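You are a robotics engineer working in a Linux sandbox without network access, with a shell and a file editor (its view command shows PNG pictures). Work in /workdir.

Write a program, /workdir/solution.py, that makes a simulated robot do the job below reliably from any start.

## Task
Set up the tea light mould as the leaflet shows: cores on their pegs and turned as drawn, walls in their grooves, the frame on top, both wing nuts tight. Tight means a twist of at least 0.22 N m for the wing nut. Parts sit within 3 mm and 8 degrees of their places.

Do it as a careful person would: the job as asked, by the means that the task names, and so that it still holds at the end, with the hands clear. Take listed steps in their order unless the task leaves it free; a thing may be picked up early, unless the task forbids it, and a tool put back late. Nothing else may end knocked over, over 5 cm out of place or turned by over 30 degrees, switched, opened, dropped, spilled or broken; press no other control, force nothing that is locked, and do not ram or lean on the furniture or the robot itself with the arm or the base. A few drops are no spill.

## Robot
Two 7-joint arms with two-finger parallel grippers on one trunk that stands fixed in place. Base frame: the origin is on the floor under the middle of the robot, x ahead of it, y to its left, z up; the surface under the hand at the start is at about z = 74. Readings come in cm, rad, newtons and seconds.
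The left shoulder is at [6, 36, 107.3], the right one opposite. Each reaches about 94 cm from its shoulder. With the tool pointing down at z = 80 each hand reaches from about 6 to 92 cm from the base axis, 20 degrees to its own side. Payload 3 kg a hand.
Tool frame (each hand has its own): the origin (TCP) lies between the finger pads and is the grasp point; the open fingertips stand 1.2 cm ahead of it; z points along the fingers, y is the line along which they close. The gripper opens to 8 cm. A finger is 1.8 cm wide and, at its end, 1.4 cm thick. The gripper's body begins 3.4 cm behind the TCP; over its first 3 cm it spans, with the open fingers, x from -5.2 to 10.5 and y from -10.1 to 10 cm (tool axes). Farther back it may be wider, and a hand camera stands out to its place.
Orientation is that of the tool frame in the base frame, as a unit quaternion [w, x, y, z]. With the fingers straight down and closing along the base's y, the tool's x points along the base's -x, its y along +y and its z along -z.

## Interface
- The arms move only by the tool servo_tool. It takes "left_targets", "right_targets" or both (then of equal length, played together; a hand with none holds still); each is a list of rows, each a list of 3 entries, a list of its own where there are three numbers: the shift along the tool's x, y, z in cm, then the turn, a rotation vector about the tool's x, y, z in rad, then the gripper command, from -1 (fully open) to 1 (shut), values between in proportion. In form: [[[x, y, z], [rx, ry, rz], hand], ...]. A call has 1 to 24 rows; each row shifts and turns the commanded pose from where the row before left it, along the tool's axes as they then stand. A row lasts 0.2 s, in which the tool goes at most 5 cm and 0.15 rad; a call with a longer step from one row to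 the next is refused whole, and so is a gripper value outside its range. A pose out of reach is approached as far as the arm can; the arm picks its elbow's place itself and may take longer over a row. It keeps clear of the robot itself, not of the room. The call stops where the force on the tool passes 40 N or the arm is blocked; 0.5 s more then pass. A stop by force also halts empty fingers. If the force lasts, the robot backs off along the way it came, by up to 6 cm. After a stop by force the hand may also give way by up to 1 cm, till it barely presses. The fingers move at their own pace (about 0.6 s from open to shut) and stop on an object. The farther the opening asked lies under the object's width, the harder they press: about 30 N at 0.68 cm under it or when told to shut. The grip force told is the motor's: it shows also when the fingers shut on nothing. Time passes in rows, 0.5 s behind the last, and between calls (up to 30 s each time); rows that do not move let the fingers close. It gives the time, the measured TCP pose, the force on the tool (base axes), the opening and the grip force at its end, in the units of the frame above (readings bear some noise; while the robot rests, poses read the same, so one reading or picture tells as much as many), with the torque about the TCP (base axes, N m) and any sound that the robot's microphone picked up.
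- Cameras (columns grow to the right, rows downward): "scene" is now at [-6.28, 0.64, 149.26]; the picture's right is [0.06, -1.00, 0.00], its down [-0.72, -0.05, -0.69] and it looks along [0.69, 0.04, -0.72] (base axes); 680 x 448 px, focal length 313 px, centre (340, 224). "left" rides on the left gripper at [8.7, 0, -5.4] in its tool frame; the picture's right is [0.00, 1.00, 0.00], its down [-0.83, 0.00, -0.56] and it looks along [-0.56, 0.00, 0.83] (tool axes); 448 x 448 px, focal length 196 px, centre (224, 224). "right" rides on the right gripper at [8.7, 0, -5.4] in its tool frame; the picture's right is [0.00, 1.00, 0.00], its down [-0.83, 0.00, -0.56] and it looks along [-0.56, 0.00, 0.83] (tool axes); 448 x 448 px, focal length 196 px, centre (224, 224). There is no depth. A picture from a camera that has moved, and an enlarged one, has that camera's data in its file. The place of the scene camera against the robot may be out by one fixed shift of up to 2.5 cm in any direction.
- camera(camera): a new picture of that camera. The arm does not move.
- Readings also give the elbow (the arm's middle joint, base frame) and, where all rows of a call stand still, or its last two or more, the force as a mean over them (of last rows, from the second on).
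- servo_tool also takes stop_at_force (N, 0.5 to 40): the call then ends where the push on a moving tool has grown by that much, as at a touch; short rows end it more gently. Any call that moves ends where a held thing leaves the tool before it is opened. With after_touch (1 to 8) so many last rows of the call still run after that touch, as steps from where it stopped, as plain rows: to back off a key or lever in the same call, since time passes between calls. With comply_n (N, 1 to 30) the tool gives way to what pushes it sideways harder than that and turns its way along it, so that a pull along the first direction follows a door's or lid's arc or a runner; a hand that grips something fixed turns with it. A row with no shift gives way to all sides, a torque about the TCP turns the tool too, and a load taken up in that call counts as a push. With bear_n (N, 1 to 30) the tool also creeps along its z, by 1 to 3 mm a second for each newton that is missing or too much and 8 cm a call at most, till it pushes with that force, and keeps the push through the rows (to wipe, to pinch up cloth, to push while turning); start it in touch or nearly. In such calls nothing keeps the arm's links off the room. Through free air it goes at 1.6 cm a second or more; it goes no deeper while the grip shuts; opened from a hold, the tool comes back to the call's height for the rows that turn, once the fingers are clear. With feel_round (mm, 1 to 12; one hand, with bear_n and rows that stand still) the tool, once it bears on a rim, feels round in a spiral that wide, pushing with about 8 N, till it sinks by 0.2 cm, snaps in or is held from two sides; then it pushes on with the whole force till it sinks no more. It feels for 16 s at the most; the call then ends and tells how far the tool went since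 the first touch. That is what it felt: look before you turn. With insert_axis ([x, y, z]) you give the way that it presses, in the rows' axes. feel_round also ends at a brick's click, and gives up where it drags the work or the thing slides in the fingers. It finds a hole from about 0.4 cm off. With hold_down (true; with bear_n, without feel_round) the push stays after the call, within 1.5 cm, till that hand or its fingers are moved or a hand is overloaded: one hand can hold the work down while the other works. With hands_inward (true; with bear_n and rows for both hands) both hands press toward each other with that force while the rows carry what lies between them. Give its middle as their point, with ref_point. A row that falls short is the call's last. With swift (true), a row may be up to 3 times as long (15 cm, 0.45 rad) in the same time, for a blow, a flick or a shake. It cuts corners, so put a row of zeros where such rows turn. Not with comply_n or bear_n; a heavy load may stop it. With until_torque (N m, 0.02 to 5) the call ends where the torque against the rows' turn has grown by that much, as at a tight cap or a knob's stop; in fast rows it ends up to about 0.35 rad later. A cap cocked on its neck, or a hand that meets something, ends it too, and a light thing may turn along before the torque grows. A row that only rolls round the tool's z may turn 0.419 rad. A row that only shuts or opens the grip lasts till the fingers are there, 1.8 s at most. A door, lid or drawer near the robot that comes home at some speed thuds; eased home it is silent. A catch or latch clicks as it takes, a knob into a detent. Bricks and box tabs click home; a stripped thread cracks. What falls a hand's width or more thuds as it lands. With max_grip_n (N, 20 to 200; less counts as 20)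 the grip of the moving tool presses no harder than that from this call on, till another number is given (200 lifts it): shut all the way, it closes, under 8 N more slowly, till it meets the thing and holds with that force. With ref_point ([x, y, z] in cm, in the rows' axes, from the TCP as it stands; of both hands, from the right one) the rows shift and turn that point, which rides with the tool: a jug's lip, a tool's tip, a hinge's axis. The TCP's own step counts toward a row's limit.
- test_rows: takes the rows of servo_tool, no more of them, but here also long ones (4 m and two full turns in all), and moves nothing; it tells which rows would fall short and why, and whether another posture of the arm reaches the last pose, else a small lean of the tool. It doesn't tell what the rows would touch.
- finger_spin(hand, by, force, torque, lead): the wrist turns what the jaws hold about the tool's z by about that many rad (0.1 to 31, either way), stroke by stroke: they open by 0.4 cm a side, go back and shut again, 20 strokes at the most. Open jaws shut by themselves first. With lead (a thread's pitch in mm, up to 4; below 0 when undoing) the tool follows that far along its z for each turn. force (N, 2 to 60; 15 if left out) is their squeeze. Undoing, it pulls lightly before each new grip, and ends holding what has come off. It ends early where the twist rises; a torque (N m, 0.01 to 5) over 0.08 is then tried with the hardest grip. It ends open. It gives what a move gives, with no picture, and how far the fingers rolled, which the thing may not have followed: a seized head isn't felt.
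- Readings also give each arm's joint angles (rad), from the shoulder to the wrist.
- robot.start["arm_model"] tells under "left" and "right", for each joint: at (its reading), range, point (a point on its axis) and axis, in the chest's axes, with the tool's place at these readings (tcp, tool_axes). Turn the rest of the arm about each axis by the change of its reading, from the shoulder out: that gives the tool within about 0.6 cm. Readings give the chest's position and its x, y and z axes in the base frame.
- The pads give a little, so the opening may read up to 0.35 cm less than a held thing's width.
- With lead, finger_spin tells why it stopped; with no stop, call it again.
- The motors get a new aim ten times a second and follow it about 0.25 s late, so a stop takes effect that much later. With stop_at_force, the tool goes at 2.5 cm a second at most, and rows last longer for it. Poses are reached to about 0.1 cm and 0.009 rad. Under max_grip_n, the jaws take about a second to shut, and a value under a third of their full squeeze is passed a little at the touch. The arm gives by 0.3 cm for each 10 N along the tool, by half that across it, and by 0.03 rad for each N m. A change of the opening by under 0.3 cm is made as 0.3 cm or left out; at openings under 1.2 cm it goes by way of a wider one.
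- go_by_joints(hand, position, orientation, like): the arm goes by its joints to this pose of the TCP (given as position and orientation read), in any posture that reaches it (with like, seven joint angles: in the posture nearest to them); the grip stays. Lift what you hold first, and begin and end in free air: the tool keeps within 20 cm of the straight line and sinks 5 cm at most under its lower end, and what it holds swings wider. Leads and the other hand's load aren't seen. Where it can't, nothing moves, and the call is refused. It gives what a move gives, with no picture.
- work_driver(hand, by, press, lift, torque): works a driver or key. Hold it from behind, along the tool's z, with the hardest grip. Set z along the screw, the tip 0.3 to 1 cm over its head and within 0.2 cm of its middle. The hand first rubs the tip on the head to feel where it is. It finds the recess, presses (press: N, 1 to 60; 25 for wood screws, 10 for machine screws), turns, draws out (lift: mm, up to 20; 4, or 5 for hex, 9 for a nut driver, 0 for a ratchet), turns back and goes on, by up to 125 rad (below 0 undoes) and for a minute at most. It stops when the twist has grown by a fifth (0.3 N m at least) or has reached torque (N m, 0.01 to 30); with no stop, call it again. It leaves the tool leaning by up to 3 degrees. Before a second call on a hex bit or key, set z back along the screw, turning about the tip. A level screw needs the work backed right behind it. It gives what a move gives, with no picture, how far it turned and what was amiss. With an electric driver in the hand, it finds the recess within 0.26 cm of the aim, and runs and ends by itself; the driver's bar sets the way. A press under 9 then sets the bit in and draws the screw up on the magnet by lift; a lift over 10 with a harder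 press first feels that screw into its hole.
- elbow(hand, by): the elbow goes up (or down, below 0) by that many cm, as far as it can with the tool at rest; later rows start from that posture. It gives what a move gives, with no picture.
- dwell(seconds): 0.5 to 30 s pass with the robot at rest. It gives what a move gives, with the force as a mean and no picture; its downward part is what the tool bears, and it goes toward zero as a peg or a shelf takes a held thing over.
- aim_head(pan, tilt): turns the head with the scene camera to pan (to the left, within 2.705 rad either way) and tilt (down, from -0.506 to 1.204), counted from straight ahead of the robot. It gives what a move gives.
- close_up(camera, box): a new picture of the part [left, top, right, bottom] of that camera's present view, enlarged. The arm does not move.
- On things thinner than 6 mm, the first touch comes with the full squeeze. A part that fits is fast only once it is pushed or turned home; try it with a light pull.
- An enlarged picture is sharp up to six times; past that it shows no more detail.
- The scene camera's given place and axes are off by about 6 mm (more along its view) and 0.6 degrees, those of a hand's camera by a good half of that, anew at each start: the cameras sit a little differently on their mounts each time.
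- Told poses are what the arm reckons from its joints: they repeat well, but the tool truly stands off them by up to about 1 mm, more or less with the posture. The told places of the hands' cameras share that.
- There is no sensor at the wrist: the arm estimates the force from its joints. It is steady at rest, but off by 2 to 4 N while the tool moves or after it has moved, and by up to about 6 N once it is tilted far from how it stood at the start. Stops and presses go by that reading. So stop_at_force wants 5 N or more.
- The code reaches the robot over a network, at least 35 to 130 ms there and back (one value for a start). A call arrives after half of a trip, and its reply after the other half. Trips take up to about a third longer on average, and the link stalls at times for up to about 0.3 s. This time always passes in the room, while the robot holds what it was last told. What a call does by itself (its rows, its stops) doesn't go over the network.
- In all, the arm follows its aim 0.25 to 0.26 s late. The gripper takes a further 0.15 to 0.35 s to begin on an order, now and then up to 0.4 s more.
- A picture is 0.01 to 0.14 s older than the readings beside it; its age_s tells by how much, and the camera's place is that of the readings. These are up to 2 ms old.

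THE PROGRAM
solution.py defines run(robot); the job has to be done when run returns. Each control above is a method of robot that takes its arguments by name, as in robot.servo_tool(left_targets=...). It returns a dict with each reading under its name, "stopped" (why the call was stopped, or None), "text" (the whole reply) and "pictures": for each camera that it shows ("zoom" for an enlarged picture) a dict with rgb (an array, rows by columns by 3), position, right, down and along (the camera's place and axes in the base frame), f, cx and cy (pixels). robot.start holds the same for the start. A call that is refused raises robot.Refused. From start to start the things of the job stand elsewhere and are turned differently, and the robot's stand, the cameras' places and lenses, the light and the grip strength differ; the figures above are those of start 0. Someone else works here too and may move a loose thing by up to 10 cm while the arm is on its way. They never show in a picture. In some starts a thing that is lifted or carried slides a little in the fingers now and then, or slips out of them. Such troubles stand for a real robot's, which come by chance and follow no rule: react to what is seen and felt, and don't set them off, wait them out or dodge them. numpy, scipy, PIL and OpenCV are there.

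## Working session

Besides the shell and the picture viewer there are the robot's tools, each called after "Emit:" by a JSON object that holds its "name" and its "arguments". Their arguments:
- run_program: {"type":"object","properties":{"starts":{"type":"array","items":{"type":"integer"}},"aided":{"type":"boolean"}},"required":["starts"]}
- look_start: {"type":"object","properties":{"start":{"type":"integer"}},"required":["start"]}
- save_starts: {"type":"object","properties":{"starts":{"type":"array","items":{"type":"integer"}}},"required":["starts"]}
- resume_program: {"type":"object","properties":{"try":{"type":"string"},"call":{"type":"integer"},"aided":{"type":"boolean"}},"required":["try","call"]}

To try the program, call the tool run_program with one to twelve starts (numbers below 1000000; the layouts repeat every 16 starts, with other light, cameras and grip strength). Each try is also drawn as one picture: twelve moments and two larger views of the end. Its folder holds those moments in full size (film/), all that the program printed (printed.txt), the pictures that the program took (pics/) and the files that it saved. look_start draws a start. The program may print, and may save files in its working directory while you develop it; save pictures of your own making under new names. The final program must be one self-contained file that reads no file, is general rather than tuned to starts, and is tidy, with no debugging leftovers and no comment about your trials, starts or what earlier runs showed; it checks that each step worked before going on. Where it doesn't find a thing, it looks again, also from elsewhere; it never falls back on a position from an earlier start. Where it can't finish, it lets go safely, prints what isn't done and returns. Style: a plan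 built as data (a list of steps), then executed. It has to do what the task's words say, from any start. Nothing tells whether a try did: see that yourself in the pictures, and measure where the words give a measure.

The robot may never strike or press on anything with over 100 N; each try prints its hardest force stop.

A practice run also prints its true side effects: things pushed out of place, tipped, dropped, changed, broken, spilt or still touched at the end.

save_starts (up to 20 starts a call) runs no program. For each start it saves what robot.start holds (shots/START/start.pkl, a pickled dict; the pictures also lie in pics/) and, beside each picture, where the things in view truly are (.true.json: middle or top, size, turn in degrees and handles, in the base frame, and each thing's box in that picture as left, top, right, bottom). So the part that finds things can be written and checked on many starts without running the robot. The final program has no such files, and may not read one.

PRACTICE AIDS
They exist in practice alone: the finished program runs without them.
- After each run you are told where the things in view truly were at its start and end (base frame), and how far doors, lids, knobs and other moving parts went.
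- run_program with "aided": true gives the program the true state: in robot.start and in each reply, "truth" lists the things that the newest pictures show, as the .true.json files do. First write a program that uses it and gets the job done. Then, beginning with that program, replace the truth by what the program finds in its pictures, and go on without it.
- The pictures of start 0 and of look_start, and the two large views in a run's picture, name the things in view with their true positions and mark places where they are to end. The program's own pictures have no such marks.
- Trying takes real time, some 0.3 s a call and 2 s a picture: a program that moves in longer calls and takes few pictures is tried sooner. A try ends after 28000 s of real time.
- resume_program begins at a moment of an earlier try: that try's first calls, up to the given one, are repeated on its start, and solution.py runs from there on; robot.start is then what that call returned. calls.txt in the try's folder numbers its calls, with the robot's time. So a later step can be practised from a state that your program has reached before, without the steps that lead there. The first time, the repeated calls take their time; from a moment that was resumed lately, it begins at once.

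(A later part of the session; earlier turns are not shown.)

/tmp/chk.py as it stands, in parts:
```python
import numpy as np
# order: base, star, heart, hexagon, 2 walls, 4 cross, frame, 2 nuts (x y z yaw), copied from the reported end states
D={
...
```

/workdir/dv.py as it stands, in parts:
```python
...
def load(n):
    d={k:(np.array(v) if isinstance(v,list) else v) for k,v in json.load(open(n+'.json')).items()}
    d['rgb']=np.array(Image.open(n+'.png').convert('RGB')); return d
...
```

```bash
cd /workdir && cat > /tmp/chk2.py <<'EOF'
import re
src=open('/tmp/chk.py').read()
D='''D={
704:"73.6 13.3 78.8 -90|73.7 19.3 77.7 -90|73.6 13.3 77.7 -91|73.6 7.3 77.7 -90|76.7 13.3 78.1 90|70.5 13.3 78.1 -90|73.7 10.3 78.4 -90|73.6 22.3 78.4 90|73.7 16.3 78.4 90|73.7 4.3 78.4 -90|73.6 13.3 80.9 90|73.6 25.2 82.4 0|73.7 1.4 82.4 0",
705:"47.5 25.6 78.8 -106|49.4 31.4 77.7 -106|47.5 25.6 77.7 -106|45.8 19.9 77.7 -106|50.5 24.8 78.1 74|44.5 26.5 78.1 -106|48.3 28.6 78.4 74|45.0 17.0 78.4 -106|50.1 34.3 78.4 74|46.7 22.8 78.4 74|47.5 25.7 80.9 74|50.9 37.0 82.4 0|44.2 14.2 82.4 0",
706:"51.6 0.3 78.8 -90|51.8 6.3 77.7 -90|51.6 0.3 77.7 -91|51.6 -5.6 77.7 -90|54.7 0.3 78.1 90|48.5 0.3 78.1 -90|51.6 -8.7 78.4 91|51.6 9.3 78.4 90|51.6 3.3 78.4 -90|51.6 -2.7 78.4 90|51.6 0.3 80.9 -90|51.6 12.2 82.4 0|51.5 -11.6 82.4 0",
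707:"54.9 3.0 78.8 -90|55.0 9.0 77.7 -90|54.9 3.0 77.7 -90|54.9 -3.0 77.7 -90|58.0 3.0 78.1 90|51.8 3.0 78.1 -90|54.9 -6.1 78.4 90|54.9 0.0 78.4 90|54.9 6.0 78.4 90|54.9 12.0 78.4 90|54.9 2.9 80.9 -90|54.9 -8.9 82.4 0|54.9 14.9 82.4 0",
708:"60.3 8.7 78.8 -88|60.3 14.7 77.7 -88|60.3 8.7 77.7 -88|60.5 2.7 77.7 -88|63.4 8.8 78.1 92|57.2 8.6 78.1 -88|60.4 5.7 78.4 -88|60.3 11.7 78.4 -88|60.6 -0.3 78.4 -88|60.1 17.7 78.4 92|60.3 8.7 80.9 -88|60.7 -3.2 82.4 0|59.9 20.6 82.4 0",
710:"48.2 3.2 78.8 -90|48.4 9.3 77.7 -90|48.2 3.2 77.7 -90|48.2 -2.8 77.7 90|45.1 3.3 78.1 -90|51.3 3.2 78.1 90|48.3 12.2 78.4 -91|48.2 0.2 78.4 -90|48.3 6.2 78.4 -90|48.2 -5.8 78.4 -90|48.2 3.2 80.9 90|48.3 15.1 82.4 0|48.1 -8.7 82.4 0",
711:"56.1 5.1 78.8 -93|56.6 11.0 77.7 -93|56.2 5.1 77.7 -93|55.9 -1.0 77.7 87|59.2 4.9 78.1 87|53.1 5.3 78.1 -93|56.0 2.1 78.4 87|56.3 8.1 78.4 87|56.6 14.1 78.4 -93|55.7 -3.9 78.4 87|56.1 5.0 80.9 -93|56.7 17.0 82.4 0|55.6 -6.8 82.4 0",
712:"52.8 4.2 78.8 -94|53.4 10.2 77.7 -93|52.8 4.2 77.7 -94|52.4 -1.7 77.7 86|49.8 4.5 78.1 -94|55.9 4.1 78.1 86|52.7 1.3 78.4 86|53.5 13.3 78.4 -94|53.1 7.3 78.4 86|52.3 -4.7 78.4 86|52.9 4.2 80.9 -94|53.6 16.1 82.4 0|52.0 -7.6 82.4 0",
714:"65.7 17.2 78.8 112|67.9 11.6 77.7 112|65.7 17.2 77.7 112|63.5 22.7 77.7 112|62.8 16.1 78.1 -68|68.6 18.3 78.1 -68|64.6 20.0 78.4 -69|66.8 14.4 78.4 112|69.1 8.9 78.4 -68|62.3 25.6 78.4 -69|65.7 17.2 80.9 -68|61.3 28.2 82.4 0|70.2 6.2 82.4 0",
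716:"51.7 11.1 78.8 -87|51.6 17.1 77.7 -88|51.7 11.1 77.7 -87|52.0 5.1 77.7 93|48.6 10.9 78.1 -87|54.9 11.2 78.1 93|51.6 14.1 78.4 -87|52.2 2.1 78.4 -87|51.3 20.1 78.4 93|51.9 8.1 78.4 93|51.7 11.0 80.9 -87|52.3 -0.8 82.4 0|51.2 23.0 82.4 0",
717:"53.7 -3.1 78.8 -83|53.1 2.9 77.7 -83|53.7 -3.1 77.7 -83|54.4 -9.1 77.7 -83|56.8 -2.8 78.1 97|50.6 -3.5 78.1 -83|54.8 -12.1 78.4 97|54.1 -6.1 78.4 -83|53.3 -0.1 78.4 97|52.5 5.8 78.4 -83|53.6 -3.1 80.9 -83|52.2 8.7 82.4 0|55.1 -14.9 82.4 0",
719:"61.5 4.5 78.8 -93|61.9 10.5 77.7 -93|61.5 4.5 77.7 -93|61.2 -1.5 77.7 87|64.6 4.4 78.1 87|58.4 4.6 78.1 -93|61.4 1.5 78.4 88|61.1 -4.5 78.4 -92|61.7 7.5 78.4 -92|61.9 13.5 78.4 88|61.5 4.5 80.9 -93|62.0 16.4 82.4 0|61.0 -7.4 82.4 0"}
'''
exec('import numpy as np\n'+D+src[src.index('seats=['):])
EOF
python3 /tmp/chk2.py; grep -n -B1 -A8 "^WALL\|^CROSS" src/b_parts.py | cut -c1-140 | head -60
```

```text
704 seats filled 12 worst offset 1.1 mm worst turn 1 deg
705 seats filled 12 worst offset 1.4 mm worst turn 0 deg
706 seats filled 12 worst offset 1.1 mm worst turn 1 deg
707 seats filled 12 worst offset 1.0 mm worst turn 0 deg
708 seats filled 12 worst offset 1.1 mm worst turn 0 deg
710 seats filled 12 worst offset 1.2 mm worst turn 1 deg
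711 seats filled 12 worst offset 1.6 mm worst turn 0 deg
712 seats filled 12 worst offset 1.5 mm worst turn 1 deg
714 seats filled 12 worst offset 1.2 mm worst turn 180 deg
716 seats filled 12 worst offset 1.3 mm worst turn 1 deg
717 seats filled 12 worst offset 1.1 mm worst turn 0 deg
719 seats filled 12 worst offset 1.3 mm worst turn 1 deg
```

View /workdir/runs/058_start705/film.png

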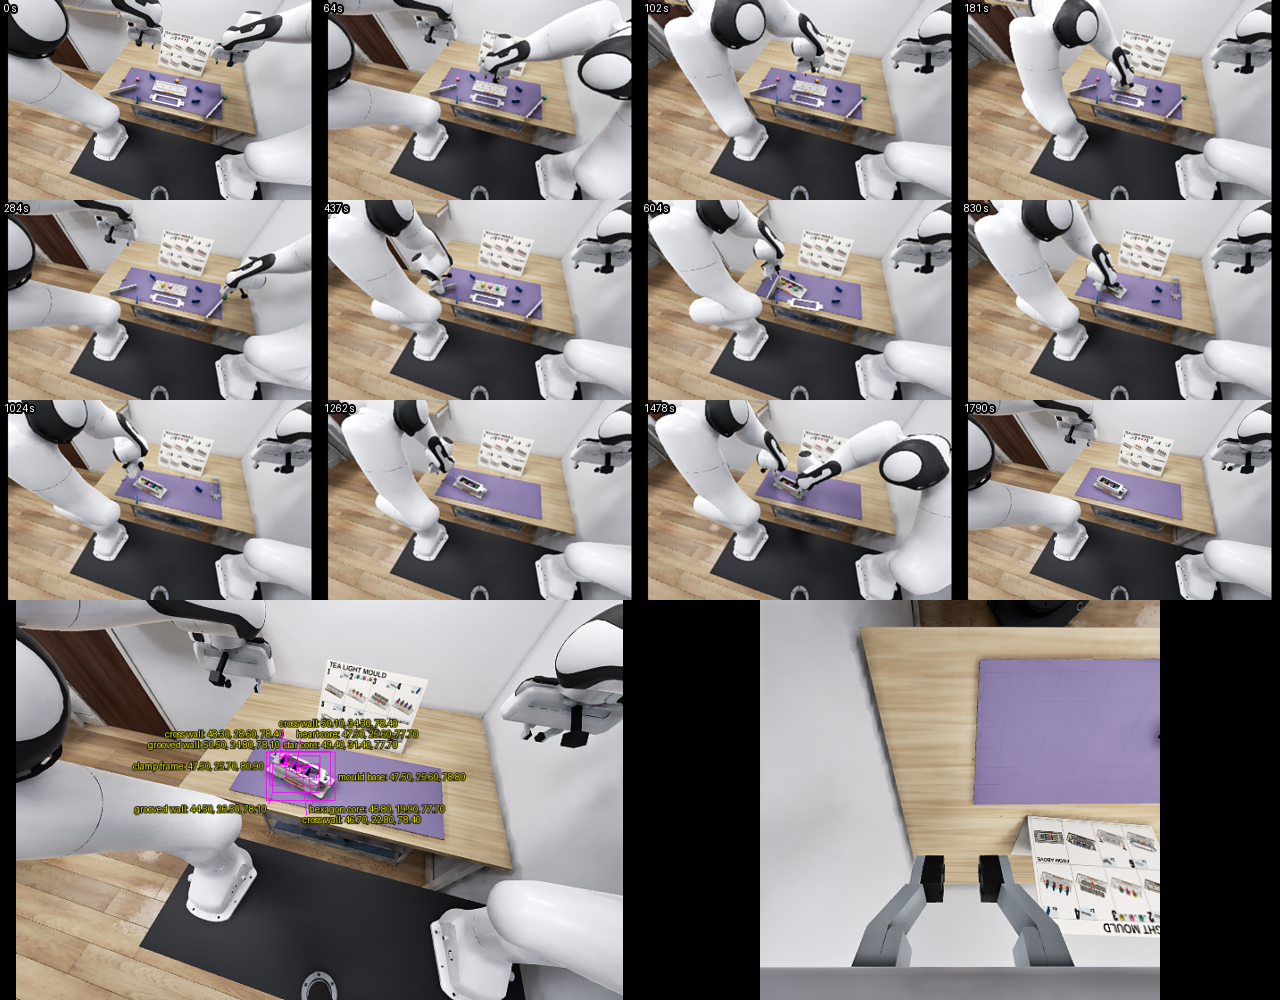

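```bash
cd /workdir/runs/058_start705 && ls | head; ls pics | wc -l; head -3 calls.txt | cut -c1-250; awk '{t=$0} NR>=285 && NR<=400' calls.txt | cut -c1-150 | grep -v -E "close_up" | head -120
```

```text
calls.txt
film
film.png
pics
printed.txt
solution.py
486
1 1.2 s servo_tool
2 3.0 s servo_tool
3 3.0 s camera
285 399.9 s test_rows
286 402.3 s servo_tool
287 404.7 s servo_tool
288 407.1 s servo_tool
289 409.2 s servo_tool
290 410.6 s go_by_joints
292 410.8 s test_rows
293 413.0 s servo_tool
294 415.2 s servo_tool
295 417.1 s servo_tool
297 418.1 s test_rows
298 421.3 s servo_tool
299 423.9 s servo_tool
300 426.2 s servo_tool
301 428.6 s servo_tool
302 430.9 s servo_tool
304 431.8 s servo_tool
305 434.6 s servo_tool
306 436.1 s servo_tool
307 437.3 s servo_tool
308 438.4 s servo_tool
310 439.3 s servo_tool
311 439.6 s test_rows
312 442.1 s servo_tool
313 444.7 s servo_tool
314 447.1 s servo_tool
315 449.5 s servo_tool
316 451.9 s servo_tool
317 453.0 s go_by_joints
320 454.9 s servo_tool
321 455.9 s servo_tool
324 457.0 s servo_tool
325 461.7 s servo_tool
326 463.2 s servo_tool
327 464.8 s servo_tool
328 465.9 s servo_tool
329 466.3 s test_rows
330 468.0 s servo_tool
332 468.2 s test_rows
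333 470.4 s servo_tool
334 472.5 s servo_tool
336 475.4 s test_rows
337 478.8 s servo_tool
339 479.0 s test_rows
340 480.9 s servo_tool
341 483.6 s servo_tool
343 487.6 s test_rows
344 489.1 s servo_tool
346 489.3 s test_rows
347 491.1 s servo_tool
348 493.0 s servo_tool
350 497.3 s test_rows
351 499.1 s servo_tool
352 500.8 s servo_tool
354 501.0 s test_rows
355 502.8 s servo_tool
356 504.6 s servo_tool
358 508.7 s test_rows
359 510.9 s servo_tool
361 511.7 s servo_tool
362 514.5 s servo_tool
363 517.1 s servo_tool
364 518.6 s servo_tool
365 519.8 s servo_tool
366 520.5 s servo_tool
368 522.0 s servo_tool
369 522.1 s test_rows
370 524.3 s servo_tool
371 526.5 s servo_tool
372 528.8 s servo_tool
375 532.8 s servo_tool
376 533.0 s test_rows
377 535.2 s servo_tool
378 537.1 s servo_tool
379 539.1 s servo_tool
381 542.0 s servo_tool
382 543.0 s servo_tool
383 544.6 s servo_tool
384 545.8 s servo_tool
385 545.9 s test_rows
386 547.8 s servo_tool
387 549.0 s go_by_joints
388 549.1 s camera
389 549.2 s test_rows
390 551.0 s servo_tool
391 551.0 s camera
392 551.2 s test_rows
393 553.1 s servo_tool
394 553.3 s test_rows
395 555.6 s servo_tool
396 555.6 s camera
397 555.8 s test_rows
398 557.5 s servo_tool
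399 557.6 s camera
400 565.0 s test_rows
```

```bash
cd /workdir/runs/058_start705 && sed -n 400,425p calls.txt | tr '\n' ';'; echo; ls pics | grep -E "^(29[0-9]|3[0-9][0-9]|40[0-9])_.*png" | tr '\n' ' '; ls pics | head -5; cat ../../mont.py | head -30
```

```text
400 565.0 s test_rows;401 567.5 s servo_tool;402 570.1 s servo_tool;403 570.2 s close_up;404 570.3 s test_rows;405 572.5 s servo_tool;406 574.6 s servo_tool;407 576.6 s servo_tool;408 577.8 s go_by_joints;409 578.1 s close_up;410 582.5 s test_rows;411 583.3 s servo_tool;412 583.4 s close_up;413 583.5 s test_rows;414 586.1 s servo_tool;415 588.5 s servo_tool;416 588.5 s close_up;417 589.9 s test_rows;418 592.4 s servo_tool;419 595.0 s servo_tool;420 595.1 s test_rows;421 597.0 s servo_tool;422 597.1 s close_up;423 597.3 s test_rows;424 599.4 s servo_tool;425 601.6 s servo_tool;
293_zoom.png 298_zoom.png 303_zoom.png 306_zoom.png 311_zoom.png 314_zoom.png 319_zoom.png 326_zoom.png 332_zoom.png 339_zoom.png 346_zoom.png 355_zoom.png 356_zoom.png 359_zoom.png 360_zoom.png 369_zoom.png 373_zoom.png 376_zoom.png 380_zoom.png 384_zoom.png 388_zoom.png 392_zoom.png 396_zoom.png 399_zoom.png 407_zoom.png 000_left.json
000_left.png
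000_right.json
000_right.png
000_scene.json
import sys
from PIL import Image, ImageDraw
def mont(files,out,cols=3,scale=1.0,rot=False):
    ims=[Image.open(f).convert('RGB') for f in files]
    if rot: ims=[i.rotate(180) for i in ims]
    ims=[i.resize((int(i.width*scale),int(i.height*scale)),Image.LANCZOS) for i in ims]
    w=max(i.width for i in ims);h=max(i.height for i in ims)
    W=Image.new('RGB',(w*cols,h*((len(ims)+cols-1)//cols)))
    for k,i in enumerate(ims):
        ImageDraw.Draw(i).text((3,3),files[k].split('/')[-1][:-4],fill=(255,0,0))
        W.paste(i,((k%cols)*w,(k//cols)*h))
    W.save(out)
if __name__=='__main__':
    mont(sys.argv[4:],sys.argv[1],int(sys.argv[2]),abs(float(sys.argv[3])),float(sys.argv[3])<0)
```

```bash
cd /workdir/runs/058_start705/pics && cat 303_zoom.json | head -c 700; echo; python3 - <<'EOF'
import json,glob
for f in sorted(glob.glob('*.json')):
    n=int(f.split('_')[0])
    if 285<=n<=450:
        d=json.load(open(f)); print(f[:-5], [round(x,1) for x in d['position']], d.get('time',''), end=' | ')
EOF
```

```text
{"position": [44.12, -25.07, 86.86], "right": [-0.3814, -0.9244, 0.0029], "down": [-0.5753, 0.2398, 0.782], "along": [-0.7235, 0.2966, -0.6234], "f": 260.7, "cx": 222.0, "cy": 227.3, "age_s": 0.049}
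287_zoom [34.8, 44.4, 92.0]  | 293_zoom [49.7, 49.0, 86.7]  | 298_zoom [34.3, -24.0, 92.2]  | 303_zoom [44.1, -25.1, 86.9]  | 306_zoom [41.9, -24.2, 90.0]  | 311_zoom [42.4, -12.4, 86.8]  | 314_zoom [43.2, -12.9, 86.8]  | 319_zoom [38.6, -21.5, 92.2]  | 326_zoom [34.8, 44.5, 92.0]  | 332_zoom [43.2, 55.7, 86.8]  | 339_zoom [43.0, 38.5, 91.3]  | 346_zoom [43.0, 38.5, 92.8]  | 355_zoom [54.2, 17.0, 93.1]  | 356_zoom [54.1, 16.9, 93.1]  | 359_zoom [54.3, 16.7, 90.1]  | 360_zoom [54.3, 16.7, 90.1]  | 369_zoom [51.1, 14.8, 99.8]  | 373_zoom [66.7, 16.2, 92.4]  | 376_zoom [46.1, -26.1, 86.7]  | 380_zoom [40.8, -15.4, 89.8]  | 384_zoom [43.2, -13.0, 86.8]  | 388_zoom [38.4, -21.5, 92.0]  | 392_zoom [43.2, -12.9, 86.8]  | 396_zoom [38.5, -21.5, 92.1]  | 399_zoom [42.2, -26.0, 88.9]  | 407_zoom [46.6, -26.0, 90.4]  | 413_zoom [47.8, 18.3, 90.8]  | 414_zoom [47.8, 18.3, 90.9]  | 420_zoom [39.6, 36.6, 90.9]  | 429_left [56.1, 24.7, 112.0]  | 432_left [56.3, 46.7, 112.0]  | 437_right [56.1, -5.4, 111.9]  | 440_right [56.1, -27.4, 112.0]  | 444_zoom [33.6, -4.2, 87.5]  | 
```

```bash
cd /workdir/runs/058_start705/pics && python3 ../../../mont.py /tmp/m705.png 5 0.6 $(for n in 326 332 339 346 355 356 359 360 369 373 399 407 413 414 420; do echo ${n}_zoom.png; done)
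```

```text
(no output)
```

View /tmp/m705.png

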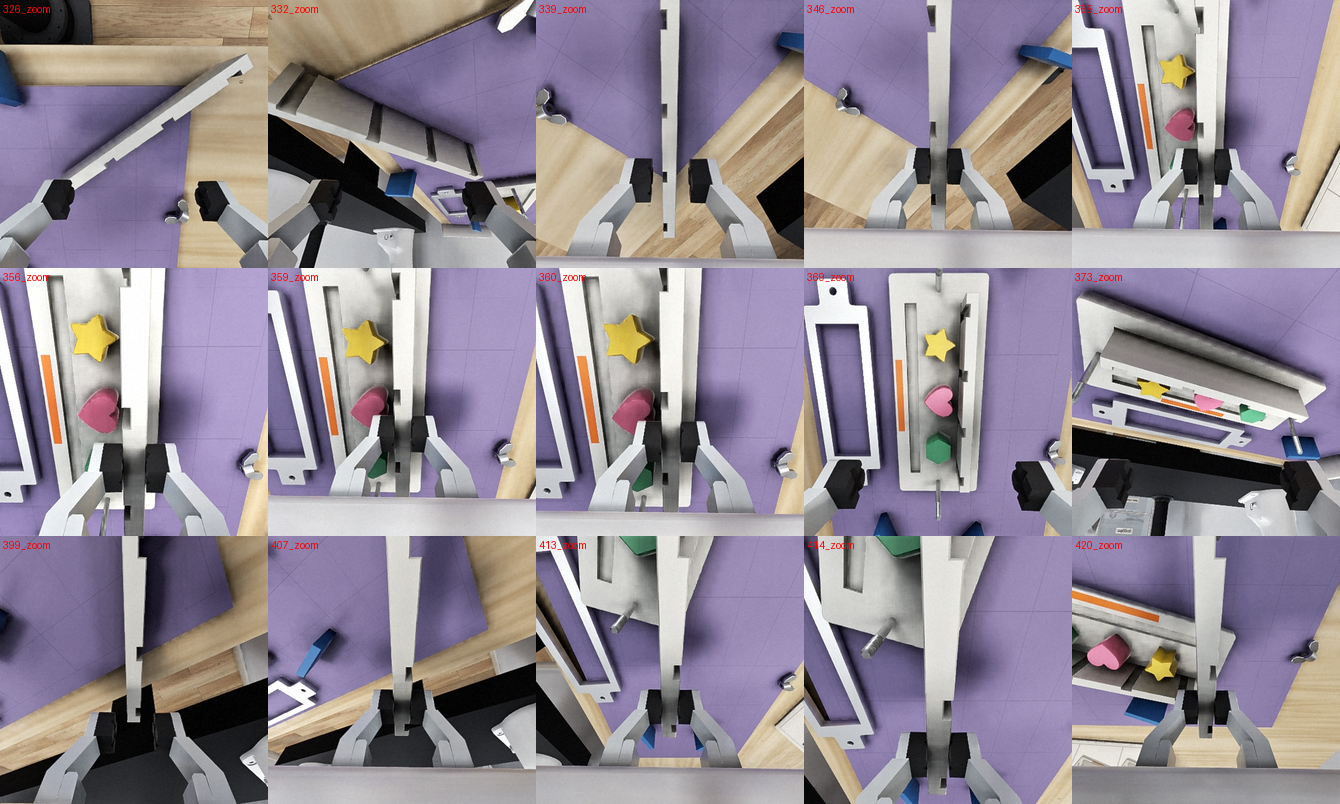

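```bash
cd /workdir && sed -n 1,215p src/f_planner.py
```

```text
# ---------------------------------------------------------------- planning

SAFE_HEIGHT = BOARD_TOP + 5.4
PICK_SLACK, RELEASE_SLACK = 1.0, 0.6
REGRASP_COST = 5.0
LEANS = (0, 0.25, -0.25, 0.5, -0.5)
PUSH, PUSH_LEAD = 3.5, 0.8
LEAST_BEND = 0.9


def tilt(tools):
    return np.arccos(np.clip(-tools[..., 2, 2], -1, 1))


def way_out(tool):
    """The direction nearest to up in which open jaws slide off what lies between them."""
    return unit(Z - tool[:3, 1] * tool[2, 1])


def headed(heading, pitch=0.0):
    """The tool pointing down, turned about the vertical, and pitched so that its camera rises."""
    return turn(np.multiply.outer(heading, Z)) @ turn(np.multiply.outer(pitch, Y)) @ DOWN


def crossing(arm, A, B, back):
    """Poses from A to B that bow back towards the robot, turning as an even move of the joints would."""
    a, b = arm.track(between(arm.aim, A, 6, 1))[-1], arm.solve(B[None], margin=0)[0][0]

    def turns(count):
        return arm.forward(np.linspace(a, b, count))[0][:, :3, :3]

    angle = np.linalg.norm(turn_vector(turns(9)[1:] @ np.swapaxes(turns(9)[:-1], 1, 2)), axis=1).sum()
    count = int(2 + max((np.linalg.norm((B - A)[:3, 3]) + 2 * abs(back)) / 4.2, angle / 0.09))
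    s = np.linspace(0, 1, count)[:, None]
    way = pose(A[:3, 3] + s * (B - A)[:3, 3] - back * np.sin(np.pi * s) ** 0.5 * X, turns(count))
    return [*way[1:-1], B]


def least_cost(offers):
    return min(costs.min() for _, _, costs in offers.values())


class Move:
    """An arm takes a thing by a grasp and puts it at a pose, which may be its seat."""

    def __init__(self, cost=np.inf, arm=None, grasp=None, width=None, to=None, home=False):
        self.cost, self.arm, self.grasp, self.width, self.to, self.home = cost, arm, grasp, width, to, home

    def __lt__(self, other):
        return self.cost < other.cost

    def __bool__(self):
        return self.arm is not None


class Planner:
    """Chooses grasps, places, viewpoints and ways that keep the arms clear of what is known."""

    def __init__(self, world, arms):
        self.world, self.arms = world, arms

    def other(self, arm):
        return self.arms[arm is self.arms[0]]

    def parking(self, arm):
        return pose((46, max(40 * arm.sign, self.world.wall_y + 17), 112), DOWN)

    def obstacles(self, arm, but=(), parked=True):
        """Points on the known things and on the other arm, parked or as it stands."""
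        other = self.other(arm)
        rest = self.parking(other)
        skin = other.skin(rest, other.solve(rest[None])[0][0]) if parked else other.skin()
        held = [arm.load.thing] if arm.load else []
        return np.vstack([self.world.points(held + list(but)), skin])

    def room(self, solid, poses, points, most):
        hull = solid.skin if solid is FINGER else solid.corners
        room = np.minimum(self.world.headroom(apply(poses, hull)).min(-1), most)
        room[room > 0] = np.minimum(room[room > 0], solid.room(poses[room > 0], points, most))
        return room

    def link_room(self, arm, q, points):
        balls = arm.links(q)
        gaps = np.minimum(cKDTree(points).query(balls, distance_upper_bound=15)[0], self.world.headroom(balls))
        return (gaps - LINKS[:, 2]).min(-1)

    def ease(self, arm, tools, gaps, points, most_tilt=1.0):
        """A cost for the hand at each pose: high near one that it missed, infinite where it cannot stand."""
        cost = 2.5 * tilt(tools) + 4 * np.abs(tools[:, 2, 1])
        cost += 0.08 * np.maximum(0, -arm.sign * tools[:, 1, 3])
        for miss in arm.missed:
            cost += 10 * (np.linalg.norm((tools - miss)[:, :2, 3], axis=1) < 6) * (tools[:, :3, 2] @ miss[:3, 2] > 0.8)
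        gaps = np.minimum(np.broadcast_to(gaps, len(tools)), FULL_GAP)
        k = np.flatnonzero((tilt(tools) < most_tilt) & (np.abs(tools[:, 2, 1]) < 0.72))
        for solid, poses, least, ample in [(FINGER, T, 0.08, 0.5) for T in finger_poses(tools, gaps)] + [
                (PALM, tools, 0.25, 1.5)]:
            room = self.room(solid, poses[k], points, ample)
            cost[k] += 2.5 * ((ample - room) / (ample - least)) ** 2
            k = k[room > least]
        result = np.full(len(tools), np.inf)
        if len(k):
            q, reached = arm.solve(tools[k])
            room = self.link_room(arm, q, points)
            reached &= arm.solve(shifted(tools[k], 5 * Z))[1]
            cost[k] += arm.strain(q) + 0.5 * np.maximum(0, 4 - room)
            result[k] = np.where(reached & (room > 0.5), cost[k], np.inf)
        return result

    # ------------------------------------------------------------ ways

    def clearance(self, arm, tools, points):
        """How far the hand and its load stay from the points, and how low they reach."""
        gaps = [arm.gap] if arm.load else [arm.gap, arm.opening]
        bodies = [(PALM, tools)] + [(FINGER, T) for gap in gaps for T in finger_poses(tools, gap)]
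        if arm.load:
            bodies.append((arm.load.thing.kind.solid, tools @ inverse(arm.load.grasp)))
        room = np.min([self.room(solid, poses, points, 2.0) for solid, poses in bodies], axis=0)
        return room, np.min([apply(poses, solid.corners)[..., 2].min(-1) for solid, poses in bodies], axis=0)

    def raised(self, arm, tool):
        """The pose straight above at which the hand and its load may travel."""
        tools = shifted(tool, np.outer(np.arange(0, 18, 0.5), Z))
        room, lowest = self.clearance(arm, tools, self.obstacles(arm, parked=False))
        return tools[np.argmax(np.minimum(room, 1.2) - 10 * (lowest < SAFE_HEIGHT))]

    def slant(self, arm):
        """The way up for a load at the table's near edge, if there is room: inwards, over the board."""
        far = min(self.world.before_board(arm.load.thing.middle) + 5, 7)
        tools = shifted(arm.aim, np.outer(np.linspace(0, 1, 9), far * self.world.board.pose[:3, 1] + 3.5 * Z))
        room = self.clearance(arm, tools, self.obstacles(arm, parked=False))[0]
        return [tools[-1]] if far > 2 and room.min() > min(1.0, room[0] - 0.1) else []

    def route(self, arm, goal):
        """Poses that lead clear of everything to the goal or, if that is too low, to above it; or None."""
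        points = self.obstacles(arm, parked=False)
        ends = np.array([arm.aim, self.raised(arm, goal)])
        need = min(1.0, self.clearance(arm, ends, points)[0].min() - 0.1)
        link_need = min(0.0, self.link_room(arm, arm.joints[None], points)[0] - 0.3)
        heights = ends[:, 2, 3]
        tops = [0] + [heights.max() + rise for rise in (0, 2, 4.5, 8, 14, 22)]
        for top, back in sorted(itertools.product(tops, (0, 7, -7, 15, -15)),
                                key=lambda c: max(c[0], tops[1]) + 0.5 * abs(c[1])):
            A, B = shifted(ends, np.outer(np.maximum(top - heights, 0), Z))
            path = [ends[0], *between(ends[0], A, 4, 1), *crossing(arm, A, B, back), *between(B, ends[1], 4, 1)]
            halves = [nudged(P, difference(Q, P) / 2) for P, Q in zip(path, path[1:])]
            room, lowest = self.clearance(arm, np.array(path + halves), points)
            if room.min() > need and lowest.min() > min(SAFE_HEIGHT, lowest[0]) - 0.5:
                q = arm.track(path)
                free = arm.slack(q).min() > min(0.03, arm.slack(q[0]).min() - 0.01)
                free &= np.abs(np.diff(q, axis=0)).max() < 0.6
                if free and self.link_room(arm, q, points).min() > link_need and arm.can_follow(path):
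                    return [T for T, before in zip(path[1:], path) if not np.allclose(T, before)]
        return None

    def detour(self, arm, attempt):
        """A way to a pose from which the arm moves more freely: nearer its shoulder, higher, or parked."""
        if attempt % 2:
            return self.route(arm, shifted(arm.aim, 8 * Z) if attempt == 1 else self.parking(arm)) or []
        inward = unit((arm.points[0] - arm.aim[:3, 3]) * (1, 1, 0))
        reach = np.linalg.norm((arm.points[0] - arm.aim[:3, 3])[:2])
        tools = shifted(arm.aim, np.outer(np.linspace(0, np.clip(reach - 55, -8, 8), 6), inward))
        room = self.clearance(arm, tools, self.obstacles(arm, parked=False))[0]
        return [tools[-1]] if room.min() > min(1.0, room[0] - 0.1) else []

    def viewpoints(self, arm, thing, count, least=15.0):
        """The cost of, and the tool poses for, views of a thing from directions well apart."""
        near = max(least, 1.45 * thing.kind.solid.radius)
        heading, pitch, distance = np.array(list(itertools.product(
            np.arange(16) * np.pi / 8, (0.35, 0, -0.3), (near, 1.25 * near, 1.7 * near)))).T
        R = headed(heading, pitch)
        eyes = thing.middle - distance[:, None] * (R @ CAMERA[:3, 2])
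        tools = pose(eyes - R @ CAMERA[:3, 3], R)
        points = self.obstacles(arm)
        cost = self.ease(arm, tools, FULL_GAP, points) - 2 * tilt(tools) + 4 * (distance / near - 1)
        room, lowest = self.clearance(arm, tools, points)
        cost[(room < 1.5) | (lowest < SAFE_HEIGHT)] = np.inf
        skin = thing.skin[::9]
        for k in np.flatnonzero(np.isfinite(cost)):
            cost[k] += 10 * np.mean(~in_sight(eyes[k], skin, self.world.bodies([thing] + self.world.placed)))
        sights, roll = unit(eyes - thing.middle), arm.solve(tools)[0][:, 6]
        cost += CHANCE.uniform(0, 0.5, len(cost))
        total, chosen, last = 0, [], arm.joints[6]
        for _ in range(count):
            price = cost + 0.5 * np.abs(roll - last)
            k = price.argmin()
            if np.isfinite(price[k]):
                chosen.append(tools[k])
            total, last = total + price[k], roll[k]
            cost = cost + 25 * np.maximum(0, 0.8 - np.arccos(np.clip(sights @ sights[k], -1, 1))) ** 2 / 0.8
        return total, chosen

    def showings(self, arm):
        """Pairs of tool poses in which the other hand's camera sees the underside of the load, low over the board."""
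        viewer, pairs = self.other(arm), []
        lean = turn(-arm.sign * 1.0 * X) @ turn(np.outer(np.arange(12) * np.pi / 6, Z))
        R = turn(arm.sign * np.outer((0.6, 0.75, 0.9), X)) @ headed(arm.sign * np.pi / 2)
        for x, y, z in itertools.product((-10, -3, 4), (0, 10, 20), (87, 90, 94, 100)):
            spot = np.array([self.world.board.middle[0] + x, arm.sign * y, z])
            shows = pose(spot, lean) @ arm.load.grasp
            points = self.obstacles(arm)
            cost = self.ease(arm, shows, arm.gap, points, 1.6) - 3 * shows[:, 2, 0]
            room, lowest = self.clearance(arm, shows, points)
            cost[(room < 1.9) | (lowest < SAFE_HEIGHT)] = np.inf
            show = shows[cost.argmin()]
            looks = pose(spot - R @ (20 * CAMERA[:3, 2] + CAMERA[:3, 3]), R)
            points = np.vstack([self.world.points(), arm.skin(show, arm.solve(show[None])[0][0])])
            price = self.ease(viewer, looks, FULL_GAP, points, 1.6) - 4 * tilt(looks)
            room, lowest = self.clearance(viewer, looks, points)
            price[(room < 1.9) | (lowest < SAFE_HEIGHT)] = np.inf
            pairs.append((cost.min() + price.min() + 0.4 * (z - x), show, looks[price.argmin()]))
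        return [pair[1:] for pair in sorted(pairs, key=lambda p: p[0])[:3] if np.isfinite(pair[0])]

    # ------------------------------------------------------------ grasps and places

    def offers(self, thing, doubt=0.0, gone=(), come=()):
```

```bash
cd /workdir; cat > solution.py <<'EOF'
def run(robot):
    s = robot.start
    for k in ("left_position", "right_position", "left_orientation", "right_orientation", "left_force", "right_force", "left_finger_gap", "right_finger_gap", "time"):
        print(k, s.get(k))
    for cam in ("scene", "left", "right"):
        r = robot.camera(camera=cam)
        for t in r.get("truth", []):
            if "wall" in str(t) and "grooved" in str(t) or "mould base" in str(t):
                print(cam, str(t)[:260])
EOF
```

```text
(no output)
```

Emit:
{"name": "resume_program", "arguments": {"try": "058_start705", "call": 371, "aided": true}}

```text
start 705: the program ran to its end; ended at 527 s after 3 calls; force stops 0; side effects: tea side2 is still touched; picture: runs/059_start705/film.png
truly, at the start (base frame, cm): mould base middle [51.2, 9.9, 78.8], turned -90.0 degrees; star core middle [60.6, 5.6, 76.1], turned -142.0 degrees; heart core middle [53.3, 38.5, 76.1], turned 87.0 degrees; hexagon core middle [54.2, -33.3, 75.3], turned -141.0 degrees; grooved wall middle [38.7, 44.6, 77.0], turned -53.0 degrees; grooved wall middle [39.9, -24.5, 77.0], turned 149.0 degrees; cross wall middle [59.3, 27.3, 76.8], turned 150.0 degrees; cross wall middle [33.1, 31.4, 76.6], turned -69.0 degrees; cross wall middle [56.0, -12.8, 76.8], turned -36.0 degrees; cross wall middle [43.8, -11.6, 76.8], turned -162.0 degrees; clamp frame middle [39.4, 9.8, 75.3], turned -90.0 degrees; wing nut middle [49.1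, 50.0, 75.5], turned -30.0 degrees; wing nut middle [67.4, 1.8, 75.5], turned 110.0 degrees; work board middle [51.2, 9.9, 74.4], turned -90.0 degrees; mould leaflet middle [84.7, 6.1, 87.3], turned -96.0 degrees
truly, at the end (base frame, cm): mould base middle [49.2, 21.7, 78.8], turned -99.0 degrees; star core middle [50.2, 27.6, 77.7], turned -99.0 degrees; heart core middle [49.2, 21.7, 77.7], turned -99.0 degrees; hexagon core middle [48.2, 15.8, 77.7], turned -99.0 degrees; grooved wall middle [52.2, 21.2, 78.1], turned 81.0 degrees; grooved wall middle [42.7, 3.7, 82.8], turned -133.0 degrees; cross wall middle [59.3, 27.3, 76.8], turned 150.0 degrees; cross wall middle [33.1, 31.4, 76.6], turned -69.0 degrees; cross wall middle [56.0, -12.8, 76.8], turned -36.0 degrees; cross wall middle [43.8, -11.6, 76.8], turned -162.0 degrees; clamp frame middle [38.1, 9.9, 75.3], turned -93.0 degrees; wing nut middle [49.1, 50.0, 75.5], turned -30.0 degrees; wing nut middle [67.4, 1.8, 75.5], turned 110.0 degrees; work board middle [51.2, 9.9, 74.4], turned -90.0 degrees
left_position [38.64, -0.68, 85.4]
right_position [46.0, -35.01, 112.0]
left_orientation [-0.012, 0.914, 0.406, 0.005]
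right_orientation [-0.001, -0.001, 1.0, -0.001]
left_force [0.1, -2.7, -1.6]
right_force [-1.2, -1.3, -2.3]
left_finger_gap 1.18
right_finger_gap 8.0
time 526.5
scene {'name': 'mould base', 'centre': [49.2, 21.7, 78.8], 'size': [27.0, 10.8, 8.0], 'yaw': -99.0, 'tilt': 0, 'foot_top_z': [74.8, 82.8]}
scene {'name': 'grooved wall', 'centre': [52.2, 21.2, 78.1], 'size': [21.0, 1.2, 4.5], 'yaw': 81.0, 'tilt': 0, 'foot_top_z': [75.9, 80.4]}
scene {'name': 'grooved wall', 'centre': [42.7, 3.7, 82.8], 'size': [21.0, 1.2, 4.5], 'yaw': -133.0, 'tilt': 1, 'foot_top_z': [80.5, 85.2]}
left {'name': 'mould base', 'centre': [49.2, 21.7, 78.8], 'size': [27.0, 10.8, 8.0], 'yaw': -99.0, 'tilt': 0, 'foot_top_z': [74.8, 82.8]}
left {'name': 'grooved wall', 'centre': [52.2, 21.2, 78.1], 'size': [21.0, 1.2, 4.5], 'yaw': 81.0, 'tilt': 0, 'foot_top_z': [75.9, 80.4]}
left {'name': 'grooved wall', 'centre': [42.7, 3.7, 82.9], 'size': [21.0, 1.2, 4.5], 'yaw': -133.0, 'tilt': 1, 'foot_top_z': [80.5, 85.2]}
right {'name': 'mould base', 'centre': [49.2, 21.7, 78.8], 'size': [27.0, 10.8, 8.0], 'yaw': -99.0, 'tilt': 0, 'foot_top_z': [74.8, 82.8]}
right {'name': 'grooved wall', 'centre': [52.2, 21.2, 78.1], 'size': [21.0, 1.2, 4.5], 'yaw': 81.0, 'tilt': 0, 'foot_top_z': [75.9, 80.4]}
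right {'name': 'grooved wall', 'centre': [42.7, 3.7, 82.8], 'size': [21.0, 1.2, 4.5], 'yaw': -133.0, 'tilt': 1, 'foot_top_z': [80.5, 85.2]}
```

Emit:
{"name": "resume_program", "arguments": {"try": "058_start705", "call": 370, "aided": true}}

```text
start 705: the program ran to its end; ended at 525 s after 3 calls; force stops 0; side effects: tea side2 is still touched; picture: runs/060_start705/film.png
truly, at the start (base frame, cm): mould base middle [51.2, 9.9, 78.8], turned -90.0 degrees; star core middle [60.6, 5.6, 76.1], turned -142.0 degrees; heart core middle [53.3, 38.5, 76.1], turned 87.0 degrees; hexagon core middle [54.2, -33.3, 75.3], turned -141.0 degrees; grooved wall middle [38.7, 44.6, 77.0], turned -53.0 degrees; grooved wall middle [39.9, -24.5, 77.0], turned 149.0 degrees; cross wall middle [59.3, 27.3, 76.8], turned 150.0 degrees; cross wall middle [33.1, 31.4, 76.6], turned -69.0 degrees; cross wall middle [56.0, -12.8, 76.8], turned -36.0 degrees; cross wall middle [43.8, -11.6, 76.8], turned -162.0 degrees; clamp frame middle [39.4, 9.8, 75.3], turned -90.0 degrees; wing nut middle [49.1, 50.0, 75.5], turned -30.0 degrees; wing nut middle [67.4, 1.8, 75.5], turned 110.0 degrees; work board middle [51.2, 9.9, 74.4], turned -90.0 degrees; mould leaflet middle [84.7, 6.1, 87.3], turned -96.0 degrees
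truly, at the end (base frame, cm): mould base middle [51.2, 9.8, 78.8], turned -90.0 degrees; star core middle [51.3, 15.8, 77.7], turned -90.0 degrees; heart core middle [51.2, 9.8, 77.7], turned -89.0 degrees; hexagon core middle [51.3, 3.8, 77.7], turned -90.0 degrees; grooved wall middle [54.3, 9.8, 78.1], turned 90.0 degrees; grooved wall middle [41.6, -10.2, 83.0], turned -172.0 degrees; cross wall middle [59.3, 27.3, 76.8], turned 150.0 degrees; cross wall middle [33.1, 31.4, 76.6], turned -69.0 degrees; cross wall middle [56.0, -12.8, 76.8], turned -36.0 degrees; cross wall middle [43.8, -11.6, 76.8], turned -162.0 degrees; clamp frame middle [39.4, 9.8, 75.3], turned -90.0 degrees; wing nut middle [49.1, 50.0, 75.5], turned -30.0 degrees; wing nut middle [67.4, 1.8, 75.5], turned 110.0 degrees; work board middle [51.2, 9.9, 74.4], turned -90.0 degrees
left_position [35.66, -11.07, 85.45]
right_position [45.99, -35.01, 112.01]
left_orientation [-0.011, 0.998, 0.066, -0.001]
right_orientation [-0.001, -0.001, 1.0, -0.001]
left_force [-0.6, -1.1, -2.3]
right_force [-1.5, -1.1, -2.1]
left_finger_gap 1.15
right_finger_gap 8.0
time 524.3
scene {'name': 'mould base', 'centre': [51.2, 9.8, 78.8], 'size': [27.0, 10.8, 8.0], 'yaw': -90.0, 'tilt': 0, 'foot_top_z': [74.8, 82.8]}
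scene {'name': 'grooved wall', 'centre': [54.3, 9.8, 78.1], 'size': [21.0, 1.2, 4.5], 'yaw': 90.0, 'tilt': 0, 'foot_top_z': [75.9, 80.4]}
scene {'name': 'grooved wall', 'centre': [41.6, -10.2, 83.0], 'size': [21.0, 1.2, 4.5], 'yaw': -172.0, 'tilt': 2, 'foot_top_z': [80.7, 85.2]}
left {'name': 'mould base', 'centre': [51.2, 9.8, 78.8], 'size': [27.0, 10.8, 8.0], 'yaw': -90.0, 'tilt': 0, 'foot_top_z': [74.8, 82.8]}
left {'name': 'grooved wall', 'centre': [54.3, 9.8, 78.1], 'size': [21.0, 1.2, 4.5], 'yaw': 90.0, 'tilt': 0, 'foot_top_z': [75.9, 80.4]}
left {'name': 'grooved wall', 'centre': [41.6, -10.2, 83.0], 'size': [21.0, 1.2, 4.5], 'yaw': -172.0, 'tilt': 2, 'foot_top_z': [80.7, 85.2]}
right {'name': 'mould base', 'centre': [51.2, 9.8, 78.8], 'size': [27.0, 10.8, 8.0], 'yaw': -90.0, 'tilt': 0, 'foot_top_z': [74.8, 82.8]}
right {'name': 'grooved wall', 'centre': [54.3, 9.8, 78.1], 'size': [21.0, 1.2, 4.5], 'yaw': 90.0, 'tilt': 0, 'foot_top_z': [75.9, 80.4]}
right {'name': 'grooved wall', 'centre': [41.6, -10.2, 83.0], 'size': [21.0, 1.2, 4.5], 'yaw': -172.0, 'tilt': 2, 'foot_top_z': [80.7, 85.2]}
```

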